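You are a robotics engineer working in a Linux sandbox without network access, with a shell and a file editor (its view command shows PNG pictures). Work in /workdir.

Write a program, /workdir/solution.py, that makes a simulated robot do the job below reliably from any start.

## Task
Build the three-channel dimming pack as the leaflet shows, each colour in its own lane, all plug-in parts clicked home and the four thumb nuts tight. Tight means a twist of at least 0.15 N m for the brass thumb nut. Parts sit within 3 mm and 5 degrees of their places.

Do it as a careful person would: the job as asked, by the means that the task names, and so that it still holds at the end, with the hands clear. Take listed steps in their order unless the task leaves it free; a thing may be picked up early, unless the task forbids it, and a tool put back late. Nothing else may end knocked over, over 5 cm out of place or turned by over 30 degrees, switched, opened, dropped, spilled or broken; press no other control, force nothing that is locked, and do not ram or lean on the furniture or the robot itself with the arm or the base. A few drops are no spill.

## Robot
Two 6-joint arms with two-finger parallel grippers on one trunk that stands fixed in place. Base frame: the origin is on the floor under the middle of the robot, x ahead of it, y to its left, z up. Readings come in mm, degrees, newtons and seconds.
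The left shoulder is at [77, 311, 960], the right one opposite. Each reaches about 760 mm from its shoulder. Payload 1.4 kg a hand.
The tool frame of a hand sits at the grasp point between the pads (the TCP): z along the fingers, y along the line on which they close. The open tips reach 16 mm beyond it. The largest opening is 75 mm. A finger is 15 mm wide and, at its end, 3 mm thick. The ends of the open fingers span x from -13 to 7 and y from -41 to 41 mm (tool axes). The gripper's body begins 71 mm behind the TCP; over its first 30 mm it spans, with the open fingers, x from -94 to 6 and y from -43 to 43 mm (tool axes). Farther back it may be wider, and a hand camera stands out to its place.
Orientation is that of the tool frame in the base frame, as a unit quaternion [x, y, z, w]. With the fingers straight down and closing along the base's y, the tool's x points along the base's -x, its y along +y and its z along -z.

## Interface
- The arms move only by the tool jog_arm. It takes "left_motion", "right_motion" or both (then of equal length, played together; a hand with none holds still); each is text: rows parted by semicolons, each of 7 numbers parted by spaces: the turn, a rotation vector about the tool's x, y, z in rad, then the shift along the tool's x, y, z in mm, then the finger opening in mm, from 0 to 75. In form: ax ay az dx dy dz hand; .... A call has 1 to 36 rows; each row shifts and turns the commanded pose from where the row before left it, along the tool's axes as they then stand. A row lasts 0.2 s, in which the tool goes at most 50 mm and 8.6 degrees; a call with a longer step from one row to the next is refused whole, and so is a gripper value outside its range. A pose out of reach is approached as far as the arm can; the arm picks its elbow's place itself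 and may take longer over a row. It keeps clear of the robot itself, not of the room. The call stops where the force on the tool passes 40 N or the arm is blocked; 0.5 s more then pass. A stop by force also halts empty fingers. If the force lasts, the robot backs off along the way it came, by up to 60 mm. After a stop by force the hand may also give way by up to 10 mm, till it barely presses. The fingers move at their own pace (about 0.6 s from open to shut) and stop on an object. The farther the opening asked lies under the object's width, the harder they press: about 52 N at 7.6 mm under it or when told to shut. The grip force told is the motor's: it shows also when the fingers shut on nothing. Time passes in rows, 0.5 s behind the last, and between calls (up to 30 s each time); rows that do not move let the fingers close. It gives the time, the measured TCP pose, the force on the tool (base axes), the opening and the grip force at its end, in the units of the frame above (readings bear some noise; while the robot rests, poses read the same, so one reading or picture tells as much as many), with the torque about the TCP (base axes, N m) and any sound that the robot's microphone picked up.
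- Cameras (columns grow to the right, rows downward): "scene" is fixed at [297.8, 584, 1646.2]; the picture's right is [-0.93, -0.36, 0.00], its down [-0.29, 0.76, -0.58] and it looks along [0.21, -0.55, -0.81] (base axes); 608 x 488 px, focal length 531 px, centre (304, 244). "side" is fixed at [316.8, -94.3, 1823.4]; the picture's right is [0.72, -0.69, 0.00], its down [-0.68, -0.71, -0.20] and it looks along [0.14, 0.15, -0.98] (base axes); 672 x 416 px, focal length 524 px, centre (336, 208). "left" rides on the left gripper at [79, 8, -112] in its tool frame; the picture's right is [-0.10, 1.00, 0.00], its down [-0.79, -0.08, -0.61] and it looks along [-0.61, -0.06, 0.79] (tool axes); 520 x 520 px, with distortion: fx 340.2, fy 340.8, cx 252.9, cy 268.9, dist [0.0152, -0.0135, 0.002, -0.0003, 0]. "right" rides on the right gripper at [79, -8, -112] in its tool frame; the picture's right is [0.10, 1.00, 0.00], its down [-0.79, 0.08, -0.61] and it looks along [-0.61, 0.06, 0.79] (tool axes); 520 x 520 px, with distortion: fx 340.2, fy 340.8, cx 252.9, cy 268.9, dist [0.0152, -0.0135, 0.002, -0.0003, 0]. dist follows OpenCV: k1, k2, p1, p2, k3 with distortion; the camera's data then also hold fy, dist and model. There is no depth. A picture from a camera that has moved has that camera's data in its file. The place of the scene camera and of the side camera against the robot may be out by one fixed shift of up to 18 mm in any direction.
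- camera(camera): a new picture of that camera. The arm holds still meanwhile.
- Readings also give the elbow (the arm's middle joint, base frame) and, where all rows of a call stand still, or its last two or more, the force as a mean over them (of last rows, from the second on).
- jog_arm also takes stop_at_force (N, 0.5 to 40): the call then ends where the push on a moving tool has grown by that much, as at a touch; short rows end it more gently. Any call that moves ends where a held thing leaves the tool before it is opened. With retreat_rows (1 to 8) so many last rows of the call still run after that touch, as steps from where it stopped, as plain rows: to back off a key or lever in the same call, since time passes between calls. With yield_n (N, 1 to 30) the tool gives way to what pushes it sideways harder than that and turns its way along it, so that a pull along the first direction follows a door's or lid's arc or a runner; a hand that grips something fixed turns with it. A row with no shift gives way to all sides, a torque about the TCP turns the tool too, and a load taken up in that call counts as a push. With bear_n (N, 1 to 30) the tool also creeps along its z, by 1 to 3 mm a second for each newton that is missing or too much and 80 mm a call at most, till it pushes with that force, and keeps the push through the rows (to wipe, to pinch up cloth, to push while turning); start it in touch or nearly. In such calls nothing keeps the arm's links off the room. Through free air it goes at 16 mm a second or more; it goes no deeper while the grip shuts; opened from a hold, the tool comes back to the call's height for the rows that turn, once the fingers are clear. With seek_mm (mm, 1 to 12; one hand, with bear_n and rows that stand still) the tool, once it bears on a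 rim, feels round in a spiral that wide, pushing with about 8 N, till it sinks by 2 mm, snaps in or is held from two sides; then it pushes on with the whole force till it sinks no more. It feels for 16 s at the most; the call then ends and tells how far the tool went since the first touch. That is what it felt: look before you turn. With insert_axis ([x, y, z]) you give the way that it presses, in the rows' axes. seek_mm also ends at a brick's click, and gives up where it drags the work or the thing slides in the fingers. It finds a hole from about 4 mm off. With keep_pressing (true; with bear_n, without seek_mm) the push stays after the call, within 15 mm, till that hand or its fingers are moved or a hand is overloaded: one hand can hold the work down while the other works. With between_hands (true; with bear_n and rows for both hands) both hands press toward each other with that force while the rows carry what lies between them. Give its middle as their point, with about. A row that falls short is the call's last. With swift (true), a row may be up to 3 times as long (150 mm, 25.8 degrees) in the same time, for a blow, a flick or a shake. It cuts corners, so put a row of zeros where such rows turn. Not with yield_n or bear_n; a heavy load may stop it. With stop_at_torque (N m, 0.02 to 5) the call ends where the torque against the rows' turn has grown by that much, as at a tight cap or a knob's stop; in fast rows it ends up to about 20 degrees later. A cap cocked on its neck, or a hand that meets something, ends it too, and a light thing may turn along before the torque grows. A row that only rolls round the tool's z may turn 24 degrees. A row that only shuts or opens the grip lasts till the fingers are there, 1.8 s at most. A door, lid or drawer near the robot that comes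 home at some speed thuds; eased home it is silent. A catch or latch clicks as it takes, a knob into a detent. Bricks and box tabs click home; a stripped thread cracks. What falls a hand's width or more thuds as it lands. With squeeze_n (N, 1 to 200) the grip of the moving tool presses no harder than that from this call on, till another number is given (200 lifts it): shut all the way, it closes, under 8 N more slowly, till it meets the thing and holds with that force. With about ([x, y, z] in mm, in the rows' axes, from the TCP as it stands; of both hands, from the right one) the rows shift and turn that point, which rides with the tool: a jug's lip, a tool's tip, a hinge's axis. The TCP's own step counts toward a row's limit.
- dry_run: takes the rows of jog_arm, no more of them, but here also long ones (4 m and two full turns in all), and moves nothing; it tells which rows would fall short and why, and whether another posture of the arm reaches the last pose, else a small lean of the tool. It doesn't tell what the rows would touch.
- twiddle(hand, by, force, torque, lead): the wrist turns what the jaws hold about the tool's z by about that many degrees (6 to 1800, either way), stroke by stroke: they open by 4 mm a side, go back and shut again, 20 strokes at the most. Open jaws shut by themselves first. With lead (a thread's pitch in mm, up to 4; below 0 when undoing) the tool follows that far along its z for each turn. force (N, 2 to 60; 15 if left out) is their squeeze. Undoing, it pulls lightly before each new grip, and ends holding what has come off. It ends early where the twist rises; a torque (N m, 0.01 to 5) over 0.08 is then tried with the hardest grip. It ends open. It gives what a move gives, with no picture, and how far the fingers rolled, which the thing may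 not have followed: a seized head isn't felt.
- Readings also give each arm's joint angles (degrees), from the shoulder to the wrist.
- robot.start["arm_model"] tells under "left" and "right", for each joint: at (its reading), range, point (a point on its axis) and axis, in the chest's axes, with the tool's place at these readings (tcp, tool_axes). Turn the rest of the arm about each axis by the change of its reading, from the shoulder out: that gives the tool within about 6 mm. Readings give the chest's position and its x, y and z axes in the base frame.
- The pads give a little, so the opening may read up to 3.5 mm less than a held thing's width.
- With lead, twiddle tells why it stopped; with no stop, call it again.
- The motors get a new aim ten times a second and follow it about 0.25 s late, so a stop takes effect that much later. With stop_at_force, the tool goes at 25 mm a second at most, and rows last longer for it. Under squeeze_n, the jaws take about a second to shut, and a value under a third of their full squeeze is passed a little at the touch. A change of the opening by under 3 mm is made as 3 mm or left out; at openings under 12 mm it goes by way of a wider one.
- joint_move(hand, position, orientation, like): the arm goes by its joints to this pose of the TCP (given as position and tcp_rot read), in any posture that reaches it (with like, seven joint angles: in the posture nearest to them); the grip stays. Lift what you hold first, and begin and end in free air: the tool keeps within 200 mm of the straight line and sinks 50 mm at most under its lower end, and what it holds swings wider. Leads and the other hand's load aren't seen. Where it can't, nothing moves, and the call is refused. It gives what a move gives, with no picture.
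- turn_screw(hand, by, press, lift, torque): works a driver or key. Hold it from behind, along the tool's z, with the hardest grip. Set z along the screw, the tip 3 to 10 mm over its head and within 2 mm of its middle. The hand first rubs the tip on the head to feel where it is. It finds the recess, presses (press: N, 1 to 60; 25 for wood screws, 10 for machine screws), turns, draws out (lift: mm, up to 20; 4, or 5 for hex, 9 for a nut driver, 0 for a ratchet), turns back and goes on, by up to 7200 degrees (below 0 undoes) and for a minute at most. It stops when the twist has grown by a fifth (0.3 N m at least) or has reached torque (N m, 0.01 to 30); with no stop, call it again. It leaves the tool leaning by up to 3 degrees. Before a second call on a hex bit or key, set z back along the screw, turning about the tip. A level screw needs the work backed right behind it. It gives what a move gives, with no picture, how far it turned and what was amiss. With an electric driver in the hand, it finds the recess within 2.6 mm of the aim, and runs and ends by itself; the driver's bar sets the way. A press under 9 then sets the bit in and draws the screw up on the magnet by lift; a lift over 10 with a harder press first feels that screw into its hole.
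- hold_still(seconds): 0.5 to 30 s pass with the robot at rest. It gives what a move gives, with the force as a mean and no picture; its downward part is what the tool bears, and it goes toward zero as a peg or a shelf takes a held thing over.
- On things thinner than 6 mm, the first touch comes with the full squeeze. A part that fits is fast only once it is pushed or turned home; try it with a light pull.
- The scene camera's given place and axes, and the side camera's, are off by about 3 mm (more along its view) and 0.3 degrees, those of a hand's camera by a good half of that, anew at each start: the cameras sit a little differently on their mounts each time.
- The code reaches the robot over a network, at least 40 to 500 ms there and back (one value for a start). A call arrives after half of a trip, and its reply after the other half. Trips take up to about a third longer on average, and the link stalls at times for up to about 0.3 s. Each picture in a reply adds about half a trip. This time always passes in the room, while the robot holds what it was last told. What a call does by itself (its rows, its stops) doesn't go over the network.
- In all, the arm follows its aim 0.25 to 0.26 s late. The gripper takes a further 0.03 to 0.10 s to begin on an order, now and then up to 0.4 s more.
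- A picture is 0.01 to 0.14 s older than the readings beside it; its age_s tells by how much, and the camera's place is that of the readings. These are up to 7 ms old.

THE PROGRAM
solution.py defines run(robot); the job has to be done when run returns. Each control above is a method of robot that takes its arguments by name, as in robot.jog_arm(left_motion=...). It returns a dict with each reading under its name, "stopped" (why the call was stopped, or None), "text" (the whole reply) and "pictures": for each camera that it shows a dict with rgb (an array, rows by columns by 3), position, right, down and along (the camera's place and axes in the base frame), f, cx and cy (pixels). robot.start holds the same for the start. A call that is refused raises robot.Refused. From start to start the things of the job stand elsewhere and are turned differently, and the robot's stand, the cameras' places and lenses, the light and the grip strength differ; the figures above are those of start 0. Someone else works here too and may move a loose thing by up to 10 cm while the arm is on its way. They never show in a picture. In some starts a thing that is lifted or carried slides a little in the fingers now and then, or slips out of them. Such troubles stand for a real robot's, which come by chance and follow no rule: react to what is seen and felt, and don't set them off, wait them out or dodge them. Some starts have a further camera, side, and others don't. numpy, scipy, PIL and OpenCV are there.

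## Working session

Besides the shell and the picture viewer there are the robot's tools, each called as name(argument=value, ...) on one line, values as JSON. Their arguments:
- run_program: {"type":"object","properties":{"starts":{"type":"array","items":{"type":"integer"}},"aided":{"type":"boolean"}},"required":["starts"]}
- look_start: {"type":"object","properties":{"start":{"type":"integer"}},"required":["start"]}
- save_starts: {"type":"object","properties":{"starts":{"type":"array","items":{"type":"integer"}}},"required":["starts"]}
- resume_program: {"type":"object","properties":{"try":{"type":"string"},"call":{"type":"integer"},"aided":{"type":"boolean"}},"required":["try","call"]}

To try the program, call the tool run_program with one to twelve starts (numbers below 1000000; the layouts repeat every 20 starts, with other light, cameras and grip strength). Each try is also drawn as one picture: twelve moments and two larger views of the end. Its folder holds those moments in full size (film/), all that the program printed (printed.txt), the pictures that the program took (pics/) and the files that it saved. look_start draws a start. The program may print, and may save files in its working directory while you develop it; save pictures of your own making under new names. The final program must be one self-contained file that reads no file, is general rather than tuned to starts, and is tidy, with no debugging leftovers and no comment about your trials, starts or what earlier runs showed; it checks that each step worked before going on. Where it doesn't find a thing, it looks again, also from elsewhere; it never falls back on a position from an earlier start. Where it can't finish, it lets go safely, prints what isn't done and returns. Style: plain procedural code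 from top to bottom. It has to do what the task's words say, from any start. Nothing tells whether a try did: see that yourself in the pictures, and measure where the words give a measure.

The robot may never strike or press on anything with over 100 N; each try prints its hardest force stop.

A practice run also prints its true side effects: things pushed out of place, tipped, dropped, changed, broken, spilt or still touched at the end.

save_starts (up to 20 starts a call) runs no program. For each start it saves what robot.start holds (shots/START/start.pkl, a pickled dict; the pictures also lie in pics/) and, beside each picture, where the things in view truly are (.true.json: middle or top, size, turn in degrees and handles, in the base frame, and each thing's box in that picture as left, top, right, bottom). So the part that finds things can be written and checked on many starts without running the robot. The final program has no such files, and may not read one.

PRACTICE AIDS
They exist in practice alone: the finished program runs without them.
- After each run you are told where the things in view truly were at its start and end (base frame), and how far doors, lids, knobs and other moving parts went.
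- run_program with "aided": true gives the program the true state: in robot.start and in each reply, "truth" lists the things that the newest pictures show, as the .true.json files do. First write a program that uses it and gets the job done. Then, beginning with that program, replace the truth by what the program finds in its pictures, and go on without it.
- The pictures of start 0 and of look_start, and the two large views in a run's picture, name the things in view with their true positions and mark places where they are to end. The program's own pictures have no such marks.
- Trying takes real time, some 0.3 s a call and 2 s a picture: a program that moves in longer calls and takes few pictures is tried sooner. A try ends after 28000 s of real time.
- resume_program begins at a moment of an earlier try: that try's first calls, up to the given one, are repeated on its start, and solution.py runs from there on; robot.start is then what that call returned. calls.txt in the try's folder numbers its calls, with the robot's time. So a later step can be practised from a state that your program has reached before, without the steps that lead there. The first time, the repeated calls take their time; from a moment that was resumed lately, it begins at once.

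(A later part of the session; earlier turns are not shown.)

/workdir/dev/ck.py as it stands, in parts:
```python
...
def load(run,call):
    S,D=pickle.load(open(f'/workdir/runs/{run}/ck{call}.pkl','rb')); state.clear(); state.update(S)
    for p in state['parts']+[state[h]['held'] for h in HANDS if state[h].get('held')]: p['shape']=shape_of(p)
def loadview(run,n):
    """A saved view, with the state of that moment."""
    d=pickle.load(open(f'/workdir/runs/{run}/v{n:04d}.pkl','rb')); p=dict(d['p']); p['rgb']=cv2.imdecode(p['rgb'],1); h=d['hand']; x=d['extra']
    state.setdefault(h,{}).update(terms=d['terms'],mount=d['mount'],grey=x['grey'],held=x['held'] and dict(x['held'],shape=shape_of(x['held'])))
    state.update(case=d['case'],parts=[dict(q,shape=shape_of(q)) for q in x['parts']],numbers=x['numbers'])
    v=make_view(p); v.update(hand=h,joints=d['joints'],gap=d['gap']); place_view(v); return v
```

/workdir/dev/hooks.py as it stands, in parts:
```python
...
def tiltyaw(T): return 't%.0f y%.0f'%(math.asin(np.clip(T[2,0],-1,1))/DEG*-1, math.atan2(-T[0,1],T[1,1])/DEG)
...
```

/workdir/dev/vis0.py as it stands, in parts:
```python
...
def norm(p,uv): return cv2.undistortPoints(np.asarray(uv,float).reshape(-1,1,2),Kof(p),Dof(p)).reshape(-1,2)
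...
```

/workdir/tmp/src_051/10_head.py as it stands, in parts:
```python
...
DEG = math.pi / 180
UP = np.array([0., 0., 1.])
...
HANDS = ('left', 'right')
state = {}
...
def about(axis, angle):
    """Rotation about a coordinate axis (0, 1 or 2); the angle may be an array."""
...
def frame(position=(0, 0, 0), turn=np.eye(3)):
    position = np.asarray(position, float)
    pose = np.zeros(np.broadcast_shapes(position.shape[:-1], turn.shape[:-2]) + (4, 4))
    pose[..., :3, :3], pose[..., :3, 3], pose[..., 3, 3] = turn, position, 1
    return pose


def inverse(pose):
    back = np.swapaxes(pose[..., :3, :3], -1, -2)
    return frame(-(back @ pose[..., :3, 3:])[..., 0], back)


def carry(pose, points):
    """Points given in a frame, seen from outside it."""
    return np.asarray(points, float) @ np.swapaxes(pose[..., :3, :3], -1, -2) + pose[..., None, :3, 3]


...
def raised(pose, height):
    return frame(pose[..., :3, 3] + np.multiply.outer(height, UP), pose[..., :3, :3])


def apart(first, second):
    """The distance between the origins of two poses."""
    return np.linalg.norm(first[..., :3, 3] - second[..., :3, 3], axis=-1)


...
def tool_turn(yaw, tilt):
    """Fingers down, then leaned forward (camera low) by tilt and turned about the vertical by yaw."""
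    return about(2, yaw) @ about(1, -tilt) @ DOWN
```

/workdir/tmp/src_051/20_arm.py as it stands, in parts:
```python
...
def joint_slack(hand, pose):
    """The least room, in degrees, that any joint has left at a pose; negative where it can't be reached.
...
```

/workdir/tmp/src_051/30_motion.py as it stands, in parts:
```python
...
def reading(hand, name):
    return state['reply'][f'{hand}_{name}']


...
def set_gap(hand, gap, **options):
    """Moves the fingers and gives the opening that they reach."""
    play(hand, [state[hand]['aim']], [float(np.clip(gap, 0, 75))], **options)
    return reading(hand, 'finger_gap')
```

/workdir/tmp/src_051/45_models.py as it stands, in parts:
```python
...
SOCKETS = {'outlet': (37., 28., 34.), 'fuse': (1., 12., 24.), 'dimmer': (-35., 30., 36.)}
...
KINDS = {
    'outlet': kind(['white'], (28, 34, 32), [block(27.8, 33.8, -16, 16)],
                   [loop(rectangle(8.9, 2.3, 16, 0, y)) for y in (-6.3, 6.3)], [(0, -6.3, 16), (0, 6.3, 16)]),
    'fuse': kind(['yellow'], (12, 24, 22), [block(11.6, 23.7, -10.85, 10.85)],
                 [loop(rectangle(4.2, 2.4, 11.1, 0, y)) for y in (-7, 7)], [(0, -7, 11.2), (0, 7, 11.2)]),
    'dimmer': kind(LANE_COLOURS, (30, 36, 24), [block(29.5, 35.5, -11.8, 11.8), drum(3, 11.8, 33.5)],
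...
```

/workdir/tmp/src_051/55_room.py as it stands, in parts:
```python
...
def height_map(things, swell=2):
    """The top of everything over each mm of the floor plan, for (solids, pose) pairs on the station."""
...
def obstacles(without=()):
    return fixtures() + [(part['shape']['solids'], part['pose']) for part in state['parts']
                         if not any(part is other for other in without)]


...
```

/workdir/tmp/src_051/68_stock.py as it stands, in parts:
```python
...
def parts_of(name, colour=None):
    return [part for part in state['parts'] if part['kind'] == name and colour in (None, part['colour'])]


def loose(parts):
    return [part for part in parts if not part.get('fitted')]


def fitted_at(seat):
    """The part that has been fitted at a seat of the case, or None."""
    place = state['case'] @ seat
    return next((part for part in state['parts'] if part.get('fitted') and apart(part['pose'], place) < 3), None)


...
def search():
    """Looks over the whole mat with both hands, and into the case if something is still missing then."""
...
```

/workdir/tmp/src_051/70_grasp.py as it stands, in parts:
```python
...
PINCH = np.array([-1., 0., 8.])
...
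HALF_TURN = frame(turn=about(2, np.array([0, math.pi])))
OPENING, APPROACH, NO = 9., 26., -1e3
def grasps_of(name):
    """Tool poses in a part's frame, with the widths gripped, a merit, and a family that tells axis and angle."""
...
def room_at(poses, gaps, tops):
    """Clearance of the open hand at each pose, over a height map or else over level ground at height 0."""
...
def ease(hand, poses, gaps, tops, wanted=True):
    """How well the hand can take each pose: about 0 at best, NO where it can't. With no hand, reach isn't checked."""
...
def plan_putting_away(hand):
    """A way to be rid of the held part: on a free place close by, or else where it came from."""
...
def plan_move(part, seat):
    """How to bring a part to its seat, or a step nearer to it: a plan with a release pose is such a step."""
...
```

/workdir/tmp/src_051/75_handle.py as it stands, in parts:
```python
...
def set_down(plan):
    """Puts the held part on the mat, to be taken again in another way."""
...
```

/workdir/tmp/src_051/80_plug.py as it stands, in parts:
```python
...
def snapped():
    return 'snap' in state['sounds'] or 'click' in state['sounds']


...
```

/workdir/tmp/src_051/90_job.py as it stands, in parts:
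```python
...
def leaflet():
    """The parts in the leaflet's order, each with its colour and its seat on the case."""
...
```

```bash
cd /workdir && sed -n 1,88p src/45_models.py | sed -n '50,88p'; sed -n '/^def joint_slack/,/^def /p;/^def body_room/,/^def /p' src/20_arm.py; grep -n "^JOINT_LOW\|^FINGER" -A3 src/*.py | head -30; cat > dev/t54.py <<'EOF'
from ck import *
CASES=[('050_start221',826,230,'dimmer','blue'),('043_start149',858,229,'dimmer','blue'),('043_start141',775,215,'dimmer','blue'),('049_start230',863,247,'fuse','yellow'),('045_start176',545,145,'fuse','yellow'),('040_start136',635,153,'fuse','yellow')]
def setup(run,call,n,name,colour):
    cks=sorted(int(re.search(r'ck(\d+)',f)[1]) for f in glob.glob(f'/workdir/runs/{run}/ck*.pkl')); load(run,max(c for c in cks if c<call)); state.setdefault('setbacks',0); state.setdefault('reserved',[])
    for k in (n+1,n):
        v=loadview(run,k); c=[p for p in loose(parts_of(name,colour)) if p.get('examined')]
        if c: return min(c,key=lambda p:apart(p['pose'],v['tool']))
if __name__=='__main__':
  for case in CASES:
    part=setup(*case); name=part['kind']; tops=height_map(obstacles([part])); size=KINDS[name]['size']
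    print(case,part['pose'][:3,3],'axes z',part['pose'][2,:3],'zaxis',part['pose'][:3,2])
    g=grasps_of(name); poses=(part['pose']@HALF_TURN[:,None]@g['poses']).reshape(-1,4,4); w=np.tile(g['widths'],2)
    ok=(poses[:,2,2]<-.55)&(np.abs(poses[:,2,1])<.8); poses,w=poses[ok],w[ok]
    sl=np.minimum(joint_slack('left',poses),joint_slack('left',raised(poses,APPROACH))); room=room_at(poses,w+OPENING,tops)
    print('  n',len(poses),'slack ok',(sl>2).sum(),'room ok',(room>1.2).sum(),'best slack with room',sl[room>1.2].max(initial=-99),'best room with slack',room[sl>2].max(initial=-99))
    # endwise
    z=part['pose'][:3,2]; yaw=math.atan2(-z[0],z[1]); out=[]
    for y in (yaw,yaw+math.pi):
      for t in range(-36,37,4):
        for h in (0,2,4,6,8,10,12,14):
          P=frame(part['pose'][:3,3]+h*UP,tool_turn(y,t*DEG))@frame(-PINCH)
          s=ease('left',P[None],size[2]+OPENING,tops)[0]
          if s>NO/2: out.append((round(s,2),round(y/DEG),t,h))
    print('  endwise',len(out),sorted(out,reverse=True)[:5], sorted(out,key=lambda o:o[3])[:2])
EOF
cd dev && python3 t54.py
```

```text
        back = np.array([[x, side * 37.5, z] for z, x, _ in FINGER[:3]])
        front = np.array([[FINGER_EDGE, side * (37.5 + thick), z] for z, _, thick in FINGER[:6]])
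        across = np.array([0, side * FINGER[0, 2], 0])
        lines += [back, front, np.array([back[0], back[0] + across]), np.array([front[0] - across, front[0]])]
    return make_shape([], lines, finger_slices(75.), 1.)


def plate_shape():
    """The face plate. Its origin is the middle of its top."""
    solids, lines = [block(132, 232, -3, 0)], [loop(circle(3.7, 0, x, y, 12)) for x, y in STUDS]
    for y in LANES:
        lines += [loop(circle(radius, 0, -35, y, count)) for radius, count in ((20.2, 32), (16.65, 32), (4.3, 12))]
        lines += [loop(rectangle(30, 36, 0, 37, y))]
        solids += [np.vstack([drum(5, 0, POST - .8, 1, y), circle(4.2, POST, 1, y)])]
    return make_shape(solids, lines, [block(52, 6.2, 0, 28, 7, y) for y in (-31, 31)], 4.)


def kind(colours, size, solids, lines=(), marks=(), body=1, round_body=False):
    """A kind of part, centred on its body. Marks are spots that stand out on its top or bottom face."""
    return dict(colours=colours, size=np.array(size, float), shape=make_shape(solids, lines, spacing=2.),
                body=np.vstack(solids[:body]), marks=np.array(marks, float).reshape(-1, 3), round=round_body)


LANE_COLOURS = ('red', 'green', 'blue')
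COLOURS = (*LANE_COLOURS, 'yellow', 'white')
CASE, PLATE, FINGERTIPS, PLATE_SEAT = case_shape(), plate_shape(), fingertips_shape(), frame([0, 0, RIM + 3])
KINDS = {
    'outlet': kind(['white'], (28, 34, 32), [block(27.8, 33.8, -16, 16)],
                   [loop(rectangle(8.9, 2.3, 16, 0, y)) for y in (-6.3, 6.3)], [(0, -6.3, 16), (0, 6.3, 16)]),
    'fuse': kind(['yellow'], (12, 24, 22), [block(11.6, 23.7, -10.85, 10.85)],
                 [loop(rectangle(4.2, 2.4, 11.1, 0, y)) for y in (-7, 7)], [(0, -7, 11.2), (0, 7, 11.2)]),
    'dimmer': kind(LANE_COLOURS, (30, 36, 24), [block(29.5, 35.5, -11.8, 11.8), drum(3, 11.8, 33.5)],
                   marks=[(0, 0, 14)]),
    'nut': kind(['yellow'], (24, 24, 9), [drum(11.9, -4.5, 4.5, count=28), drum(7.1, -8.5, -4.5)],
                [loop(circle(3.6, z, count=12)) for z in (-8.5, 4.5)], [(0, 0, 4.5), (0, 0, -8.5)], 2, True),
    'lens': kind(LANE_COLOURS, (17, 17, 8), [np.vstack([circle(8.3, -4), dome(8.3, 4, 5.6)])], round_body=True),
    'knob': kind(LANE_COLOURS, (26, 26, 18), [np.vstack([circle(13.85, -9, count=28), circle(12.8, 9.2, count=28)])],
                 marks=[(0, 0, -9)], round_body=True),
}
def body_room(hand, joints):
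    """How far the hand stays from the bar that carries the arms, from its own shoulder and from its upper arm."""
    pose, points, _ = arm_chain(hand, joints)
    balls, shoulder = carry(pose, HAND_BALLS[:, :3]), points[..., 1:2, :]
    upper = points[..., 2:3, :] - shoulder
    beyond = np.stack([balls[..., 0], np.abs(balls[..., 1]), balls[..., 2]], -1) - BAR_CORNER
    bar = np.linalg.norm(np.maximum(beyond, 0), axis=-1) + np.minimum(beyond.max(-1), 0)
    base = np.linalg.norm(balls - SHOULDER[hand] + 40 * UP, axis=-1) - 92
    share = np.clip(((balls - shoulder) * upper).sum(-1, keepdims=True) / UPPER_ARM ** 2, 0, 1)
    arm = np.linalg.norm(balls - shoulder - share * upper, axis=-1) - 50
    return (np.minimum(np.minimum(bar, base), arm) - HAND_BALLS[:, 3]).min(-1)


def joint_slack(hand, pose):
def joint_slack(hand, pose):
    """The least room, in degrees, that any joint has left at a pose; negative where it can't be reached.

    Room to the robot's own body counts as well. Each setback allows a closer pass; the arm keeps clear by itself.
    """
    true = arm_joints(hand, frame(-state[hand]['terms'][18:]) @ pose)
    read = true - joint_errors(hand, true)
    slack = np.minimum(np.minimum(read - JOINT_LOW, JOINT_HIGH - read).min(-1), true[..., 2] - JOINT_LOW[2] - 3 * DEG)
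    return np.minimum(slack / DEG, body_room(hand, read) / 3 + min(state['setbacks'], 4))


src/20_arm.py:6:JOINT_LOW = np.array([-139, -82, -61, -173, -83, -111.8]) * DEG
src/20_arm.py-7-JOINT_HIGH = np.array([139, 112, 80, -6.6, 83, 111.8]) * DEG
src/20_arm.py-8-STIFFNESS = np.array([80., 80., 80., 10., 10., 10.]) * 1000
src/20_arm.py-9-FRICTION = np.array([.28, .45, .3, .3, .3, .35]) * DEG
--
src/45_models.py:29:FINGER = np.array([[14.5, -5, 2.6], [12, -8, 2.8], [4, -15, 3.7], [-3, -23, 4.9], [-10, -32, 6.2], [-18, -43, 9],
src/45_models.py-30-                   [-29, -62, 13.6], [-38, -96, 17.3], [-71, -96, 25]])
src/45_models.py:31:FINGER_EDGE = 6.5
src/45_models.py-32-
src/45_models.py-33-
src/45_models.py-34-def finger_slices(gap):
('050_start221', 826, 230, 'dimmer', 'blue') [238.13 313.97 760.74] axes z [ 0.94  0.34 -0.  ] zaxis [-0.3   0.95 -0.  ]
  n 3528 slack ok 312 room ok 171 best slack with room 1.008396112344831 best room with slack -1.8598981876183416
  endwise 56 [(np.float64(-0.05), 17, -20, 14), (np.float64(-0.05), 17, -20, 12), (np.float64(-0.05), 17, -20, 10), (np.float64(-0.05), 17, -20, 8), (np.float64(-0.05), 17, -20, 6)] [(np.float64(-0.09), 17, -28, 0), (np.float64(-0.07), 17, -24, 0)]
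('043_start149', 858, 229, 'dimmer', 'blue') [211.04 302.19 755.68] axes z [ 1.   -0.01  0.01] zaxis [-0.09  1.    0.01]
  n 3528 slack ok 0 room ok 769 best slack with room -2.624788882058899 best room with slack -99.0
  endwise 35 [(np.float64(-0.08), 5, -24, 14), (np.float64(-0.08), 5, -24, 12), (np.float64(-0.08), 5, -24, 10), (np.float64(-0.08), 5, -24, 8), (np.float64(-0.08), 5, -24, 6)] [(np.float64(-0.08), 5, -24, 0), (np.float64(-0.19), 5, -20, 0)]
('043_start141', 775, 215, 'dimmer', 'blue') [238.26 313.8  761.55] axes z [ 0.94  0.33 -0.  ] zaxis [-0.29  0.96 -0.  ]
  n 3528 slack ok 235 room ok 217 best slack with room -0.9758173880075512 best room with slack -13.37610957590789
  endwise 50 [(np.float64(-0.06), 17, -20, 14), (np.float64(-0.06), 17, -20, 12), (np.float64(-0.06), 17, -20, 10), (np.float64(-0.06), 17, -20, 8), (np.float64(-0.06), 17, -20, 6)] [(np.float64(-0.09), 17, -28, 0), (np.float64(-0.07), 17, -24, 0)]
('049_start230', 863, 247, 'fuse', 'yellow') [660.85 241.03 750.86] axes z [0.88 0.47 0.06] zaxis [ 0.98 -0.19  0.06]
  n 2701 slack ok 223 room ok 0 best slack with room -99.0 best room with slack -35.96322307241962
  endwise 0 [] []
('045_start176', 545, 145, 'fuse', 'yellow') [323.96 325.72 750.49] axes z [0.89 0.46 0.04] zaxis [0.14 0.99 0.04]
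  n 2701 slack ok 1175 room ok 0 best slack with room -99.0 best room with slack 0.9283385082361519
  endwise 105 [(np.float64(-0.0), -8, 4, 14), (np.float64(-0.0), -8, 4, 12), (np.float64(-0.0), -8, 4, 10), (np.float64(-0.0), -8, 4, 8), (np.float64(-0.0), -8, 4, 6)] [(np.float64(-0.6), -8, -12, 0), (np.float64(-0.28), -8, -8, 0)]
('040_start136', 635, 153, 'fuse', 'yellow') [324.05 325.71 751.46] axes z [0.86 0.5  0.04] zaxis [0.14 0.99 0.04]
  n 2595 slack ok 853 room ok 0 best slack with room -99.0 best room with slack 1.07897861217009
  endwise 108 [(np.float64(-0.0), -8, 4, 14), (np.float64(-0.0), -8, 4, 12), (np.float64(-0.0), -8, 4, 10), (np.float64(-0.0), -8, 4, 8), (np.float64(-0.0), -8, 4, 6)] [(np.float64(-0.68), -8, -16, 0), (np.float64(-0.35), -8, -12, 0)]
```

```bash
cd /workdir && sed -n 1,30p src/10_head.py && python3 - <<'EOF'
import sys
sys.path.insert(0,'/workdir/dev'); from sub import sub
sub('70', '''    """Tool poses in a part's frame, with the widths gripped, a merit, and a family that tells axis and angle."""
    if ('grasps', name) not in state:
        size, is_round, found = KINDS[name]['size'], KINDS[name]['round'], []
        for axis in (1,) if is_round else (1, 0):
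            half = np.array([3.5 if is_round else size[1 - axis] / 2, size[2] / 2])
            offsets = [(u, 0, v) for u in np.arange(-6, 7, 2) for v in np.arange(-4, 5) * max(half[1] / 4, 2)]
''', '''    """Tool poses in a part's frame, with the widths gripped, a merit, and a family that tells axis and angle.

    A grasp across top and bottom can't right a module, only move it. It stops short of a dimmer's shaft.
    """
    if ('grasps', name) not in state:
        size, is_round, found = KINDS[name]['size'], KINDS[name]['round'], []
        for axis in (1,) if is_round else (1, 0, 2):
            turn = (about(2, math.pi / 2), np.eye(3), about(0, math.pi / 2))[axis]
            half = np.array([3.5, size[2] / 2]) if is_round else np.abs(size @ turn)[::2] / 2
            across = np.arange(-4, 5) * half[0] / 4 if axis == 2 else np.arange(-6, 7, 2)
            offsets = [(u, 0, v) for u in across for v in np.arange(-4, 5) * max(half[1] / 4, 2)]
''')
sub('70', '''            merit = 2 * np.minimum(share, 1) - np.abs(middle) @ [.1, .03] - .4 * (size[axis] < 15)
            keep = share > .36
            found.append((frame(turn=about(2, (1 - axis) * math.pi / 2)) @ poses[keep], np.full(keep.sum(), size[axis]),
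                          merit[keep], angles[keep] + 1000 * axis))
''', '''            merit = 2 * np.minimum(share, 1) - np.abs(middle) @ [.1, .03] - .4 * (size[axis] < 15) - (axis == 2)
            keep = (share > .36) & ((inverse(poses)[:, 2, 3] > 21) | ((name, axis) != ('dimmer', 2)))
            found.append((frame(turn=turn) @ poses[keep], np.full(keep.sum(), size[axis]), merit[keep],
                          angles[keep] + 1000 * axis))
''')
sub('70', "normal(size=(2, 80))", "normal(size=(2, 120))")
sub('90', '''    """Puts down what a hand still holds, unless it has snapped home, opens the fingers and lifts the hands clear."""
    for hand in HANDS:
        part = state[hand].get('held')
        if part and abs(reading(hand, 'finger_gap') - part['gap']) < 3 and not snapped():
            set_down(plan_putting_away(hand))
''', '''    """Puts down what a hand still holds, unless it has snapped home, opens the fingers and lifts the hands clear."""
    for hand in HANDS:
        if state[hand].get('held') and not snapped() and set_gap(hand, 0.) > 4:
            state[hand]['held']['gap'] = reading(hand, 'finger_gap')
            with contextlib.suppress(Trouble):
                set_down(plan_putting_away(hand))
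''')
sub('10', "import itertools\n", "import contextlib\nimport itertools\n")
EOF
cat > dev/t55.py <<'EOF'
from t54 import *
for n in ('outlet','fuse','dimmer'):
    g=grasps_of(n); print(n,[(g['families']+180)//1000==a for a in range(3)].__len__(),[int(((g['families']+180)//1000==a).sum()) for a in range(3)],len(np.unique(g['families'][g['families']>1500])))
for case in CASES:
    part=setup(*case); name=part['kind']
    seat=[s for k,c,s in leaflet() if k==name][-1]
    for sb in (0,1):
        state['setbacks']=sb; t=time.time(); plan=plan_move(part,state['case']@seat)
        if plan:
            hold=part['pose']@plan['turned']@plan['grasp']
            print(case[0],sb,plan['hand'],plan['width'],'%.1f'%plan['score'],tiltyaw(hold),'lean %.0f'%(math.asin(hold[2,1])/DEG),tiltyaw(plan['release']@plan['grasp']),'centre in tool',inverse(plan['grasp'])[:3,3],'rest',plan['rest'][:3,3],plan['rest'][2,:3],'%.1fs'%(time.time()-t))
        else: print(case[0],sb,None)
EOF
cd dev && python3 t55.py
```

```text
"""Builds the three-channel dimming pack.

The hand cameras do the measuring. Sightings of the fixed case calibrate each arm, shape models fitted to the
pictures give the pose of every part, and a small search finds grasps (with regrasps on the mat where a part lies
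the wrong way). Lengths are in mm and angles in radians; poses are 4 x 4 matrices in the base frame.
"""
import itertools
import math

import cv2
import numpy as np
from scipy.optimize import least_squares
from scipy.spatial import ConvexHull
from scipy.spatial.transform import Rotation

DEG = math.pi / 180
UP = np.array([0., 0., 1.])
DOWN = np.diag([-1., 1., -1.])
HANDS = ('left', 'right')

state = {}


class Trouble(Exception):
    """A step did not go as planned."""


# ---------------------------------------------------------------------------------------------------- geometry

def about(axis, angle):
outlet 3 [5670, 5670, 6748] 90
fuse 3 [5640, 4720, 6180] 90
dimmer 3 [5670, 5670, 720] 90
050_start221 0 left 24.0 -0.0 t-30 y17 lean -0 t40 y-80 centre in tool [ 1.93 -0.   23.16] rest [295.88 270.41 769.25] [0. 1. 0.] 1.5s
050_start221 1 left 24.0 0.3 t-34 y17 lean -0 t36 y-80 centre in tool [ 0.87 -0.   23.33] rest [295.88 270.41 769.25] [0. 1. 0.] 1.4s
043_start149 0 left 24.0 -0.1 t-23 y5 lean 0 t-22 y-90 centre in tool [ 3.13 -0.   21.8 ] rest [278.28 231.76 766.25] [-1.  0.  0.] 1.6s
043_start149 1 left 24.0 0.1 t-23 y5 lean 0 t-22 y-90 centre in tool [ 3.13 -0.   21.8 ] rest [278.28 231.76 766.25] [1. 0. 0.] 1.4s
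043_start141 0 left 24.0 0.1 t-35 y17 lean -0 t36 y-80 centre in tool [ 3.9  -0.   21.13] rest [297.49 298.27 769.25] [ 0. -1.  0.] 1.6s
043_start141 1 left 24.0 0.3 t-35 y17 lean -0 t36 y-80 centre in tool [ 3.9  -0.   21.13] rest [297.49 298.27 769.25] [0. 1. 0.] 1.4s
049_start230 0 None
049_start230 1 None
045_start176 0 left 22.0 0.4 t-15 y-8 lean 2 t48 y20 centre in tool [ 0.23 -0.   11.12] rest [400.97 332.76 763.35] [ 0. -1.  0.] 1.6s
045_start176 1 left 22.0 0.4 t-15 y-8 lean 2 t48 y20 centre in tool [ 0.23 -0.   11.12] rest [400.97 332.76 763.35] [ 0. -1.  0.] 1.3s
040_start136 0 left 22.0 0.4 t-16 y-8 lean 2 t44 y20 centre in tool [ 0.  -0.  11.2] rest [400.67 332.34 763.35] [ 0. -1.  0.] 1.5s
040_start136 1 left 22.0 0.5 t-24 y-8 lean 2 t36 y-0 centre in tool [-1.66 -0.   12.19] rest [374.67 332.22 763.35] [0. 1. 0.] 1.4s
```

```bash
cd /workdir/dev && cat > t56.py <<'EOF'
from ck import *
import multiprocessing as mp
FULL={n:grasps_of(n) for n in SOCKETS}; OLD={n:{k:v[g['families']<1500] for k,v in g.items()} for n,g in FULL.items()}
def job(a):
    run,call,n,name,colour,p=a
    cks=sorted(int(re.search(r'ck(\d+)',f)[1]) for f in glob.glob(f'/workdir/runs/{run}/ck*.pkl')); load(run,max(c for c in cks if c<call)); state['setbacks']=0; state.setdefault('reserved',[])
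    try: loadview(run,n+1)
    except Exception: return None
    P=carry(state['case'],[p])[0]; c=[q for q in loose(parts_of(name,colour)) if np.linalg.norm(q['pose'][:3,3]-P)<2]
    if not c: return None
    seat=next((s for k,col,s in leaflet() if k==name and col==colour and not fitted_at(s)),None); out=[]
    if seat is None: return None
    for T in (OLD,FULL):
        for k in T: state['grasps',k]=T[k]
        plan=plan_move(c[0],state['case']@seat)
        out.append(plan and (plan['hand'],float(plan['width']),round(float(plan['score']),1),tiltyaw(c[0]['pose']@plan['turned']@plan['grasp']),'seat' in plan))
    return run,call,name,colour,p,out
jobs=[]
for f in sorted(glob.glob('/workdir/runs/045_start*/log.txt')+glob.glob('/workdir/runs/050_start*/log.txt')):
    for l in open(f):
        m=re.search(r'c(\d+) v(\d+)\] plan (\w+) (\w+) \[([^\]]*)\] tilt (\d+)',l)
        if m and m[4] in SOCKETS and int(m[6])>20: jobs.append((f.split('/')[-2],int(m[1]),int(m[2]),m[4],m[3],np.array(m[5].split(),float)))
if __name__=='__main__':
    print(len(jobs)); same=0
    for o in mp.Pool(2).imap(job,jobs):
        if o and o[5][0]==o[5][1]: same+=1
        elif o: print(o,flush=True)
    print('same',same)
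EOF
time timeout 570 python3 t56.py
```

```text
182
('045_start176', 529, 'fuse', 'yellow', array([-74.8, 314.8, -10.5]), [None, ('left', 22.0, 0.4, 't-15 y-8', False)])
('045_start176', 609, 'fuse', 'yellow', array([-68.1, 314.2,  -8.7]), [None, ('left', 22.0, 1.4, 't4 y-1', False)])
('045_start181', 697, 'dimmer', 'blue', array([-177.4,  310.3,    1. ]), [None, ('left', 24.0, 0.2, 't-34 y17', False)])
('050_start221', 826, 'dimmer', 'blue', array([-178.1,  307.5,   -0.3]), [None, ('left', 24.0, -0.0, 't-30 y17', False)])
same 178
real	3m57.560s
user	7m39.062s
sys	0m8.760s
```

```bash
cd /workdir && python3 - <<'EOF'
import glob,re
for f in sorted(glob.glob('runs/0[345]*_start*/log.txt')):
    if int(f[5:8])<39: continue
    L=[l for l in open(f) if 'anchor' not in l]
    s=int(re.search(r'start(\d+)',f)[1])
    for i,l in enumerate(L):
        if 'TROUBLE the fingers missed' in l:
            p=next((x for x in L[i::-1] if '] plan ' in x),''); r=next((x for x in L[i::-1] if 'refit' in x),''); c=next((x for x in L[i::-1] if 'creep' in x),'')
            print(f[5:17],'L%d'%(s%20),l.split(']')[0],re.sub(r'lead.*sunk','',p.split(']',1)[1]).strip()[5:130],'|',L[i-1].split('shut')[-1].strip(),'|',c.split('creep')[-1].strip()[:20])
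EOF
```

```text
039_start102 L2 [973 c723 v187 blue dimmer [ -9.9 385.3   0.6] tilt 95 score 0.35  0.90 ('left', 36.0, '-0.5', 't-24 y12', 't53 y40', False) | 30.8 for 36.0 53.4 | [-0.17 -2.19 -1.04 -
039_start112 L12 [623 c359 v104 yellow fuse [ 12.5 182.7  -3.8] tilt 90 score 0.97  0.61 ('left', 24.0, '0.0', 't-30 y79', 't54 y-100', False) | 0.0 for 24.0 36.3 | [ -5.89   3.78 -10.5
039_start112 L12 [757 c439 v130 yellow fuse [  8.9 183.8  -4. ] tilt 90 score 0.96  0.94 ('left', 24.0, '-0.7', 't-30 y79', 't54 y-120', False) | 0.0 for 24.0 40.7 | [-7.36  2.94 -9.75  
039_start112 L12 [934 c544 v162 yellow fuse [-83.7 220.7  -3.5] tilt 90 score 0.90  -0.08 ('left', 24.0, '0.0', 't-30 y56', 't54 y-100', False) | 0.0 for 24.0 40.4 | [  0.67   6.07 -11.1
039_start112 L12 [1062 c621 v188 yellow fuse [-85.5 222.3  -3.5] tilt 90 score 0.93  -0.10 ('left', 24.0, '-1.1', 't-30 y56', 't54 y-100', False) | 0.0 for 24.0 37.3 | [  0.81   6.63 -11.9
039_start112 L12 [1192 c700 v214 yellow fuse [-83.9 221.9  -3.7] tilt 90 score 0.95  0.40 ('left', 24.0, '1.1', 't-30 y56', 't54 y-100', False) | 0.0 for 24.0 36.3 | [ -1.11   3.74 -10.8
040_start128 L8 [1038 c785 v207 blue dimmer [  6.5 392.1  -0. ] tilt 90 score 0.67  0.88 ('left', 36.0, '2.3', 't2 y-20', 't2 y60', False) | 29.4 for 36.0 54.5 | [-0.91 -1.26  2.02 -
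040_start128 L8 [1140 c865 v233 blue dimmer [  9.3 396.3   1.8] tilt 90 score 0.60  0.02 ('left', 30.0, '2.4', 't-2 y-15', 't-2 y90', False) | 0.0 for 30.0 39.5 | [-1.8  -2.68 -7.14  
040_start131 L11 [784 c595 v150 yellow fuse [ 74.3 325.   -4.3] tilt 90 score 0.98  1.44 ('left', 24.0, '-0.0', 't-34 y100', 't53 y-0', False) | 0.0 for 24.0 41.7 | [ -3.85  -1.34 -15.0
043_start141 L1 [1228 c775 v215 blue dimmer [-173.6  311.7    0.6] tilt 90 score 0.72  -1.21 None | 29.7 for 36.0 8.5 | [-0.02 -0.29  0.47  
043_start142 L2 [1152 c811 v215 blue dimmer [ -4.9 386.6   0.6] tilt 95 score 0.38  1.45 ('left', 36.0, '-0.6', 't-25 y13', 't53 y40', False) | 31.0 for 36.0 58.0 | [ 0.71 -1.36 -0.52 -
043_start149 L9 [1132 c771 v202 blue dimmer [-192.4  371.7    3.9] tilt 129 score 0.74  -1.02 ('left', 30.0, '1.6', 't-10 y17', 't50 y-70', False) | 0.0 for 30.0 43.2 | [-0.63  0.27  0.89 -
043_start159 L19 [1538 c1014 v275 yellow nut [-195.2  194.7   -1.9] tilt 1 score 0.96  4.73 ('left', 24.0, '0.9', 't-4 y34', 't-4 y0', True) | 12.6 for 24.0 55.4 | [-0.89 -0.26 -3.34  
045_start176 L16 [810 c545 v145 yellow fuse [-74.8 314.8 -10.5] tilt 88 score 0.58  1.08 None | 16.9 for 24.0 9.7 | [ 1.87  0.22 -3.95  
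050_start222 L2 [1479 c1096 v299 blue dimmer [ -3.6 385.8   0.7] tilt 96 score 0.51  0.98 ('left', 36.0, '-0.8', 't-25 y13', 't53 y40', False) | 30.6 for 36.0 55.2 | [-0.95 -1.7   0.53 -
050_start228 L8 [1025 c758 v204 blue dimmer [ 39.8 388.5   0.1] tilt 90 score 0.60  0.69 ('left', 36.0, '2.3', 't2 y-20', 't2 y60', False) | 29.3 for 36.0 54.6 | [-0.59 -1.38  0.54 -
050_start228 L8 [1146 c849 v233 blue dimmer [ 46.7 393.9   1.1] tilt 90 score 0.56  0.74 ('left', 30.0, '2.4', 't2 y-22', 't2 y90', False) | 0.0 for 30.0 42.5 | [-3.1  -2.37 -5.44 -
```

```bash
cd /workdir && awk '/INJECT dimmer/{f=1} f' runs/050_start228/log.txt | grep -v anchor | cut -c1-190 | head -48; python3 - <<'EOF'
import pickle,cv2,numpy as np
ims=[]
for n in (201,202,203,204,230,231,232,233):
    d=pickle.load(open(f'/workdir/runs/050_start228/v{n:04d}.pkl','rb')); im=cv2.imdecode(d['p']['rgb'],1)[:,:,::-1][:330,60:460].copy()
    ims.append(cv2.putText(im,str(n),(5,20),0,.7,(0,255,255),2))
cv2.imwrite('/workdir/tmp/a.png',np.vstack([np.hstack(ims[:4]),np.hstack(ims[4:])]))
EOF
```

```text
[996 c738 v200] INJECT dimmer lost
[1010 c747 v203]   examined blue dimmer [ 39.8 388.5   0.1] tilt 90 score 0.60 lead 0.30 marks 0.00 sunk 0.69 3 views
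[1010 c747 v203] plan blue dimmer [ 39.8 388.5   0.1] tilt 90 score 0.60 lead 0.30 marks 0.00 sunk 0.69 ('left', 36.0, '2.3', 't2 y-20', 't2 y60', False)
[1017 c751 v204]     refit dimmer [0.57 0.57] match 0.85 n 123 col 1.00 [-0.74 -1.35 -2.05 -0.91 -0.2  -0.18]
[1018 c752 v204]     creep [-0.54 -0.53  0.64 -0.27 -0.09  0.02]
[1024 c757 v204]     creep [-0.59 -1.38  0.54 -0.6  -0.03  0.31]
[1025 c758 v204]     shut 29.3 for 36.0 54.6
[1025 c758 v204] TROUBLE the fingers missed the dimmer
[1025 c758 v204] CK 758 trouble
[1037 c767 v205]     case match 0.72 n 714 [ 0.93 -1.78  0.08 -0.02 -0.24 -0.14]
[1046 c775 v208]     case match 0.76 n 664 [ 0.12  0.96  0.32 -0.01 -0.09  0.04]
[1046 c775 v208]   SEAT dimmer match 0.33 col 0.25 [ 1.95  2.01 -5.52 -1.51  0.35 -0.04]
[1046 c775 v208]     case match 0.76 n 817 [-2.37  0.13  0.16 -0.13  0.01  0.26]
[1046 c775 v208]   SEAT dimmer match 0.62 col 0.00 [-1.47 -0.66 -0.58  1.83 -1.48  0.03]
[1046 c775 v208]     case match 0.75 n 741 [ 1.91  0.76  0.57  0.12 -0.07 -0.16]
[1046 c775 v208]   SEAT dimmer match 0.28 col 0.25 [-1.99 -0.34  0.5  -2.27 -3.68 -0.24]
[1111 c822 v229]   found blue dimmer [ 48.8 391.9   0.8] tilt 90 score 0.61 lead 0.28 marks 0.00 sunk 1.08
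[1122 c830 v232]   examined blue dimmer [ 46.7 393.9   1.1] tilt 90 score 0.56 lead 0.31 marks 0.00 sunk 0.74 3 views
[1122 c830 v232] plan blue dimmer [ 46.7 393.9   1.1] tilt 90 score 0.56 lead 0.31 marks 0.00 sunk 0.74 ('left', 30.0, '2.4', 't2 y-22', 't2 y90', False)
[1130 c834 v233]     refit dimmer [0.45 0.45] match 0.84 n 120 col 1.00 [-0.6  -1.5  -1.71 -2.74  0.4  -0.32]
[1137 c841 v233]     creep [-0.02  1.73 -2.11  1.06 -0.31  0.12]
[1145 c848 v233]     creep [-3.1  -2.37 -5.44 -0.56  0.11  0.13]
[1146 c849 v233]     shut 0.0 for 30.0 42.5
[1146 c849 v233] TROUBLE the fingers missed the dimmer
[1146 c849 v233] CK 849 trouble
[1157 c858 v234]     case match 0.79 n 788 [-0.91 -2.09  0.41  0.06 -0.12  0.02]
[1166 c866 v237]     case match 0.85 n 572 [ 1.14  0.57  0.67  0.08 -0.23 -0.08]
[1166 c866 v237]   SEAT dimmer match 0.33 col 0.00 [ 0.1   0.71  3.96 -3.06  2.23  0.02]
[1166 c866 v237]     case match 0.75 n 821 [-1.57  0.22  0.6   0.06  0.03  0.17]
[1166 c866 v237]   SEAT dimmer match 0.30 col 0.00 [-0.93 -0.93 -3.21  1.81  2.24  0.61]
[1166 c866 v237]     case match 0.77 n 710 [ 0.85  0.42  0.57 -0.03 -0.27 -0.13]
[1166 c866 v237]   SEAT dimmer match 0.35 col 0.25 [-0.06 -0.15  7.83  3.87 -0.23 -0.32]
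[1232 c913 v258]   found blue dimmer [ 45.9 392.9  -6.6] tilt 90 score 0.38 lead 0.25 marks 0.00 sunk 2.67
[1243 c921 v261]   examined blue dimmer [ 44.1 393.8  -6.5] tilt 90 score 0.43 lead 0.28 marks 0.00 sunk 2.80 3 views
[1243 c921 v261] plan blue dimmer [ 44.1 393.8  -6.5] tilt 90 score 0.43 lead 0.28 marks 0.00 sunk 2.80 ('left', 36.0, '-2.3', 't-22 y-16', 't53 y-40', False)
[1250 c925 v262]     refit dimmer [ 0.37 -0.1 ] match 0.89 n 109 col 1.00 [-1.54 -1.61 -0.18 -0.01  0.89 -0.41]
[1252 c927 v262]     creep [ 0.11 -0.44  0.74  0.13  0.01 -0.05]
[1256 c930 v262]     creep [-0.17  0.57  0.36 -0.2  -0.42  0.03]
[1257 c931 v262]     shut 35.0 for 36.0 55.8
[1258 c933 v263]     refit dimmer [0.35 0.35 0.23 0.18] match 0.88 n 82 col 1.00 [ 0.52 -0.21  0.85 -0.35 -1.11  0.06]
[1262 c935 v264]     refit dimmer [ 0.12  0.12  0.02 -0.05] match 0.71 n 82 col 1.00 [ 0.49 -0.2  -0.13  0.06  0.17  0.01]
[1263 c936 v264]     creep [ 0.81  0.42  0.75 -0.1  -0.02  0.36]
[1275 c946 v267]   examined blue dimmer [  0.6 155.1   2.1] tilt 1 score 0.74 lead 0.48 marks 0.58 sunk 0.59 3 views
[1275 c946 v267] plan blue dimmer [  0.6 155.1   2.1] tilt 1 score 0.74 lead 0.48 marks 0.58 sunk 0.59 ('right', 30.0, '1.6', 't20 y49', 't20 y92', True)
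[1284 c951 v268]     refit dimmer [0.43 0.43] match 0.78 n 152 col 1.00 [ 1.18  1.33  1.08  1.16 -0.06  0.26]
[1287 c954 v268]     creep [-0.05 -0.11 -0.15  0.14  0.05  0.18]
[1293 c959 v268]     creep [ 0.36 -0.89 -0.18 -0.15 -0.17 -0.5 ]
[1294 c960 v268]     shut 29.0 for 30.0 56.4
```

View /workdir/tmp/a.png

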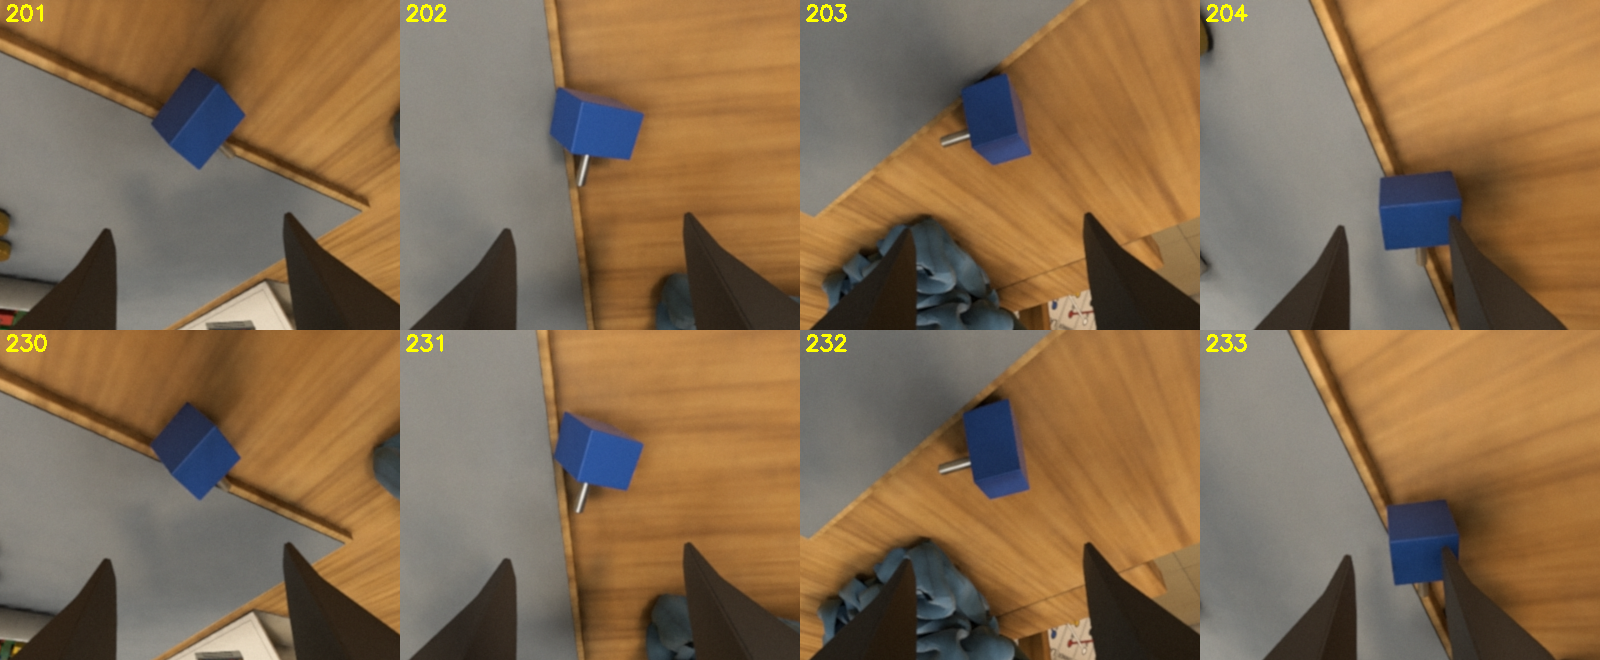

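```bash
cd /workdir; ls; ls runs | tail -15; diff -r src tmp/src_051
```

```text
__pycache__
dev
pics
runs
shots
solution.py
src
start0
tmp
050_start230
050_start231
050_start240
051_start232
051_start233
051_start234
051_start235
051_start236
051_start237
051_start238
051_start239
051_start241
051_start242
051_start243
051_start260
diff -r src/10_head.py tmp/src_051/10_head.py
7d6
< import contextlib
diff -r src/70_grasp.py tmp/src_051/70_grasp.py
10,13c10
<     """Tool poses in a part's frame, with the widths gripped, a merit, and a family that tells axis and angle.
< 
<     A grasp across top and bottom can't right a module, only move it. It stops short of a dimmer's shaft.
<     """
---
>     """Tool poses in a part's frame, with the widths gripped, a merit, and a family that tells axis and angle."""
16,20c13,15
<         for axis in (1,) if is_round else (1, 0, 2):
<             turn = (about(2, math.pi / 2), np.eye(3), about(0, math.pi / 2))[axis]
<             half = np.array([3.5, size[2] / 2]) if is_round else np.abs(size @ turn)[::2] / 2
<             across = np.arange(-4, 5) * half[0] / 4 if axis == 2 else np.arange(-6, 7, 2)
<             offsets = [(u, 0, v) for u in across for v in np.arange(-4, 5) * max(half[1] / 4, 2)]
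---
>         for axis in (1,) if is_round else (1, 0):
>             half = np.array([3.5 if is_round else size[1 - axis] / 2, size[2] / 2])
>             offsets = [(u, 0, v) for u in np.arange(-6, 7, 2) for v in np.arange(-4, 5) * max(half[1] / 4, 2)]
27,30c22,25
<             merit = 2 * np.minimum(share, 1) - np.abs(middle) @ [.1, .03] - .4 * (size[axis] < 15) - (axis == 2)
<             keep = (share > .36) & ((inverse(poses)[:, 2, 3] > 21) | ((name, axis) != ('dimmer', 2)))
<             found.append((frame(turn=turn) @ poses[keep], np.full(keep.sum(), size[axis]), merit[keep],
<                           angles[keep] + 1000 * axis))
---
>             merit = 2 * np.minimum(share, 1) - np.abs(middle) @ [.1, .03] - .4 * (size[axis] < 15)
>             keep = share > .36
>             found.append((frame(turn=about(2, (1 - axis) * math.pi / 2)) @ poses[keep], np.full(keep.sum(), size[axis]),
>                           merit[keep], angles[keep] + 1000 * axis))
152c147
<     whims = .3 * min(state['setbacks'], 3) * np.random.default_rng(state['setbacks']).normal(size=(2, 120))
---
>     whims = .3 * min(state['setbacks'], 3) * np.random.default_rng(state['setbacks']).normal(size=(2, 80))
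diff -r src/90_job.py tmp/src_051/90_job.py
91,94c91,93
<         if state[hand].get('held') and not snapped() and set_gap(hand, 0.) > 4:
<             state[hand]['held']['gap'] = reading(hand, 'finger_gap')
<             with contextlib.suppress(Trouble):
<                 set_down(plan_putting_away(hand))
---
>         part = state[hand].get('held')
>         if part and abs(reading(hand, 'finger_gap') - part['gap']) < 3 and not snapped():
>             set_down(plan_putting_away(hand))
```

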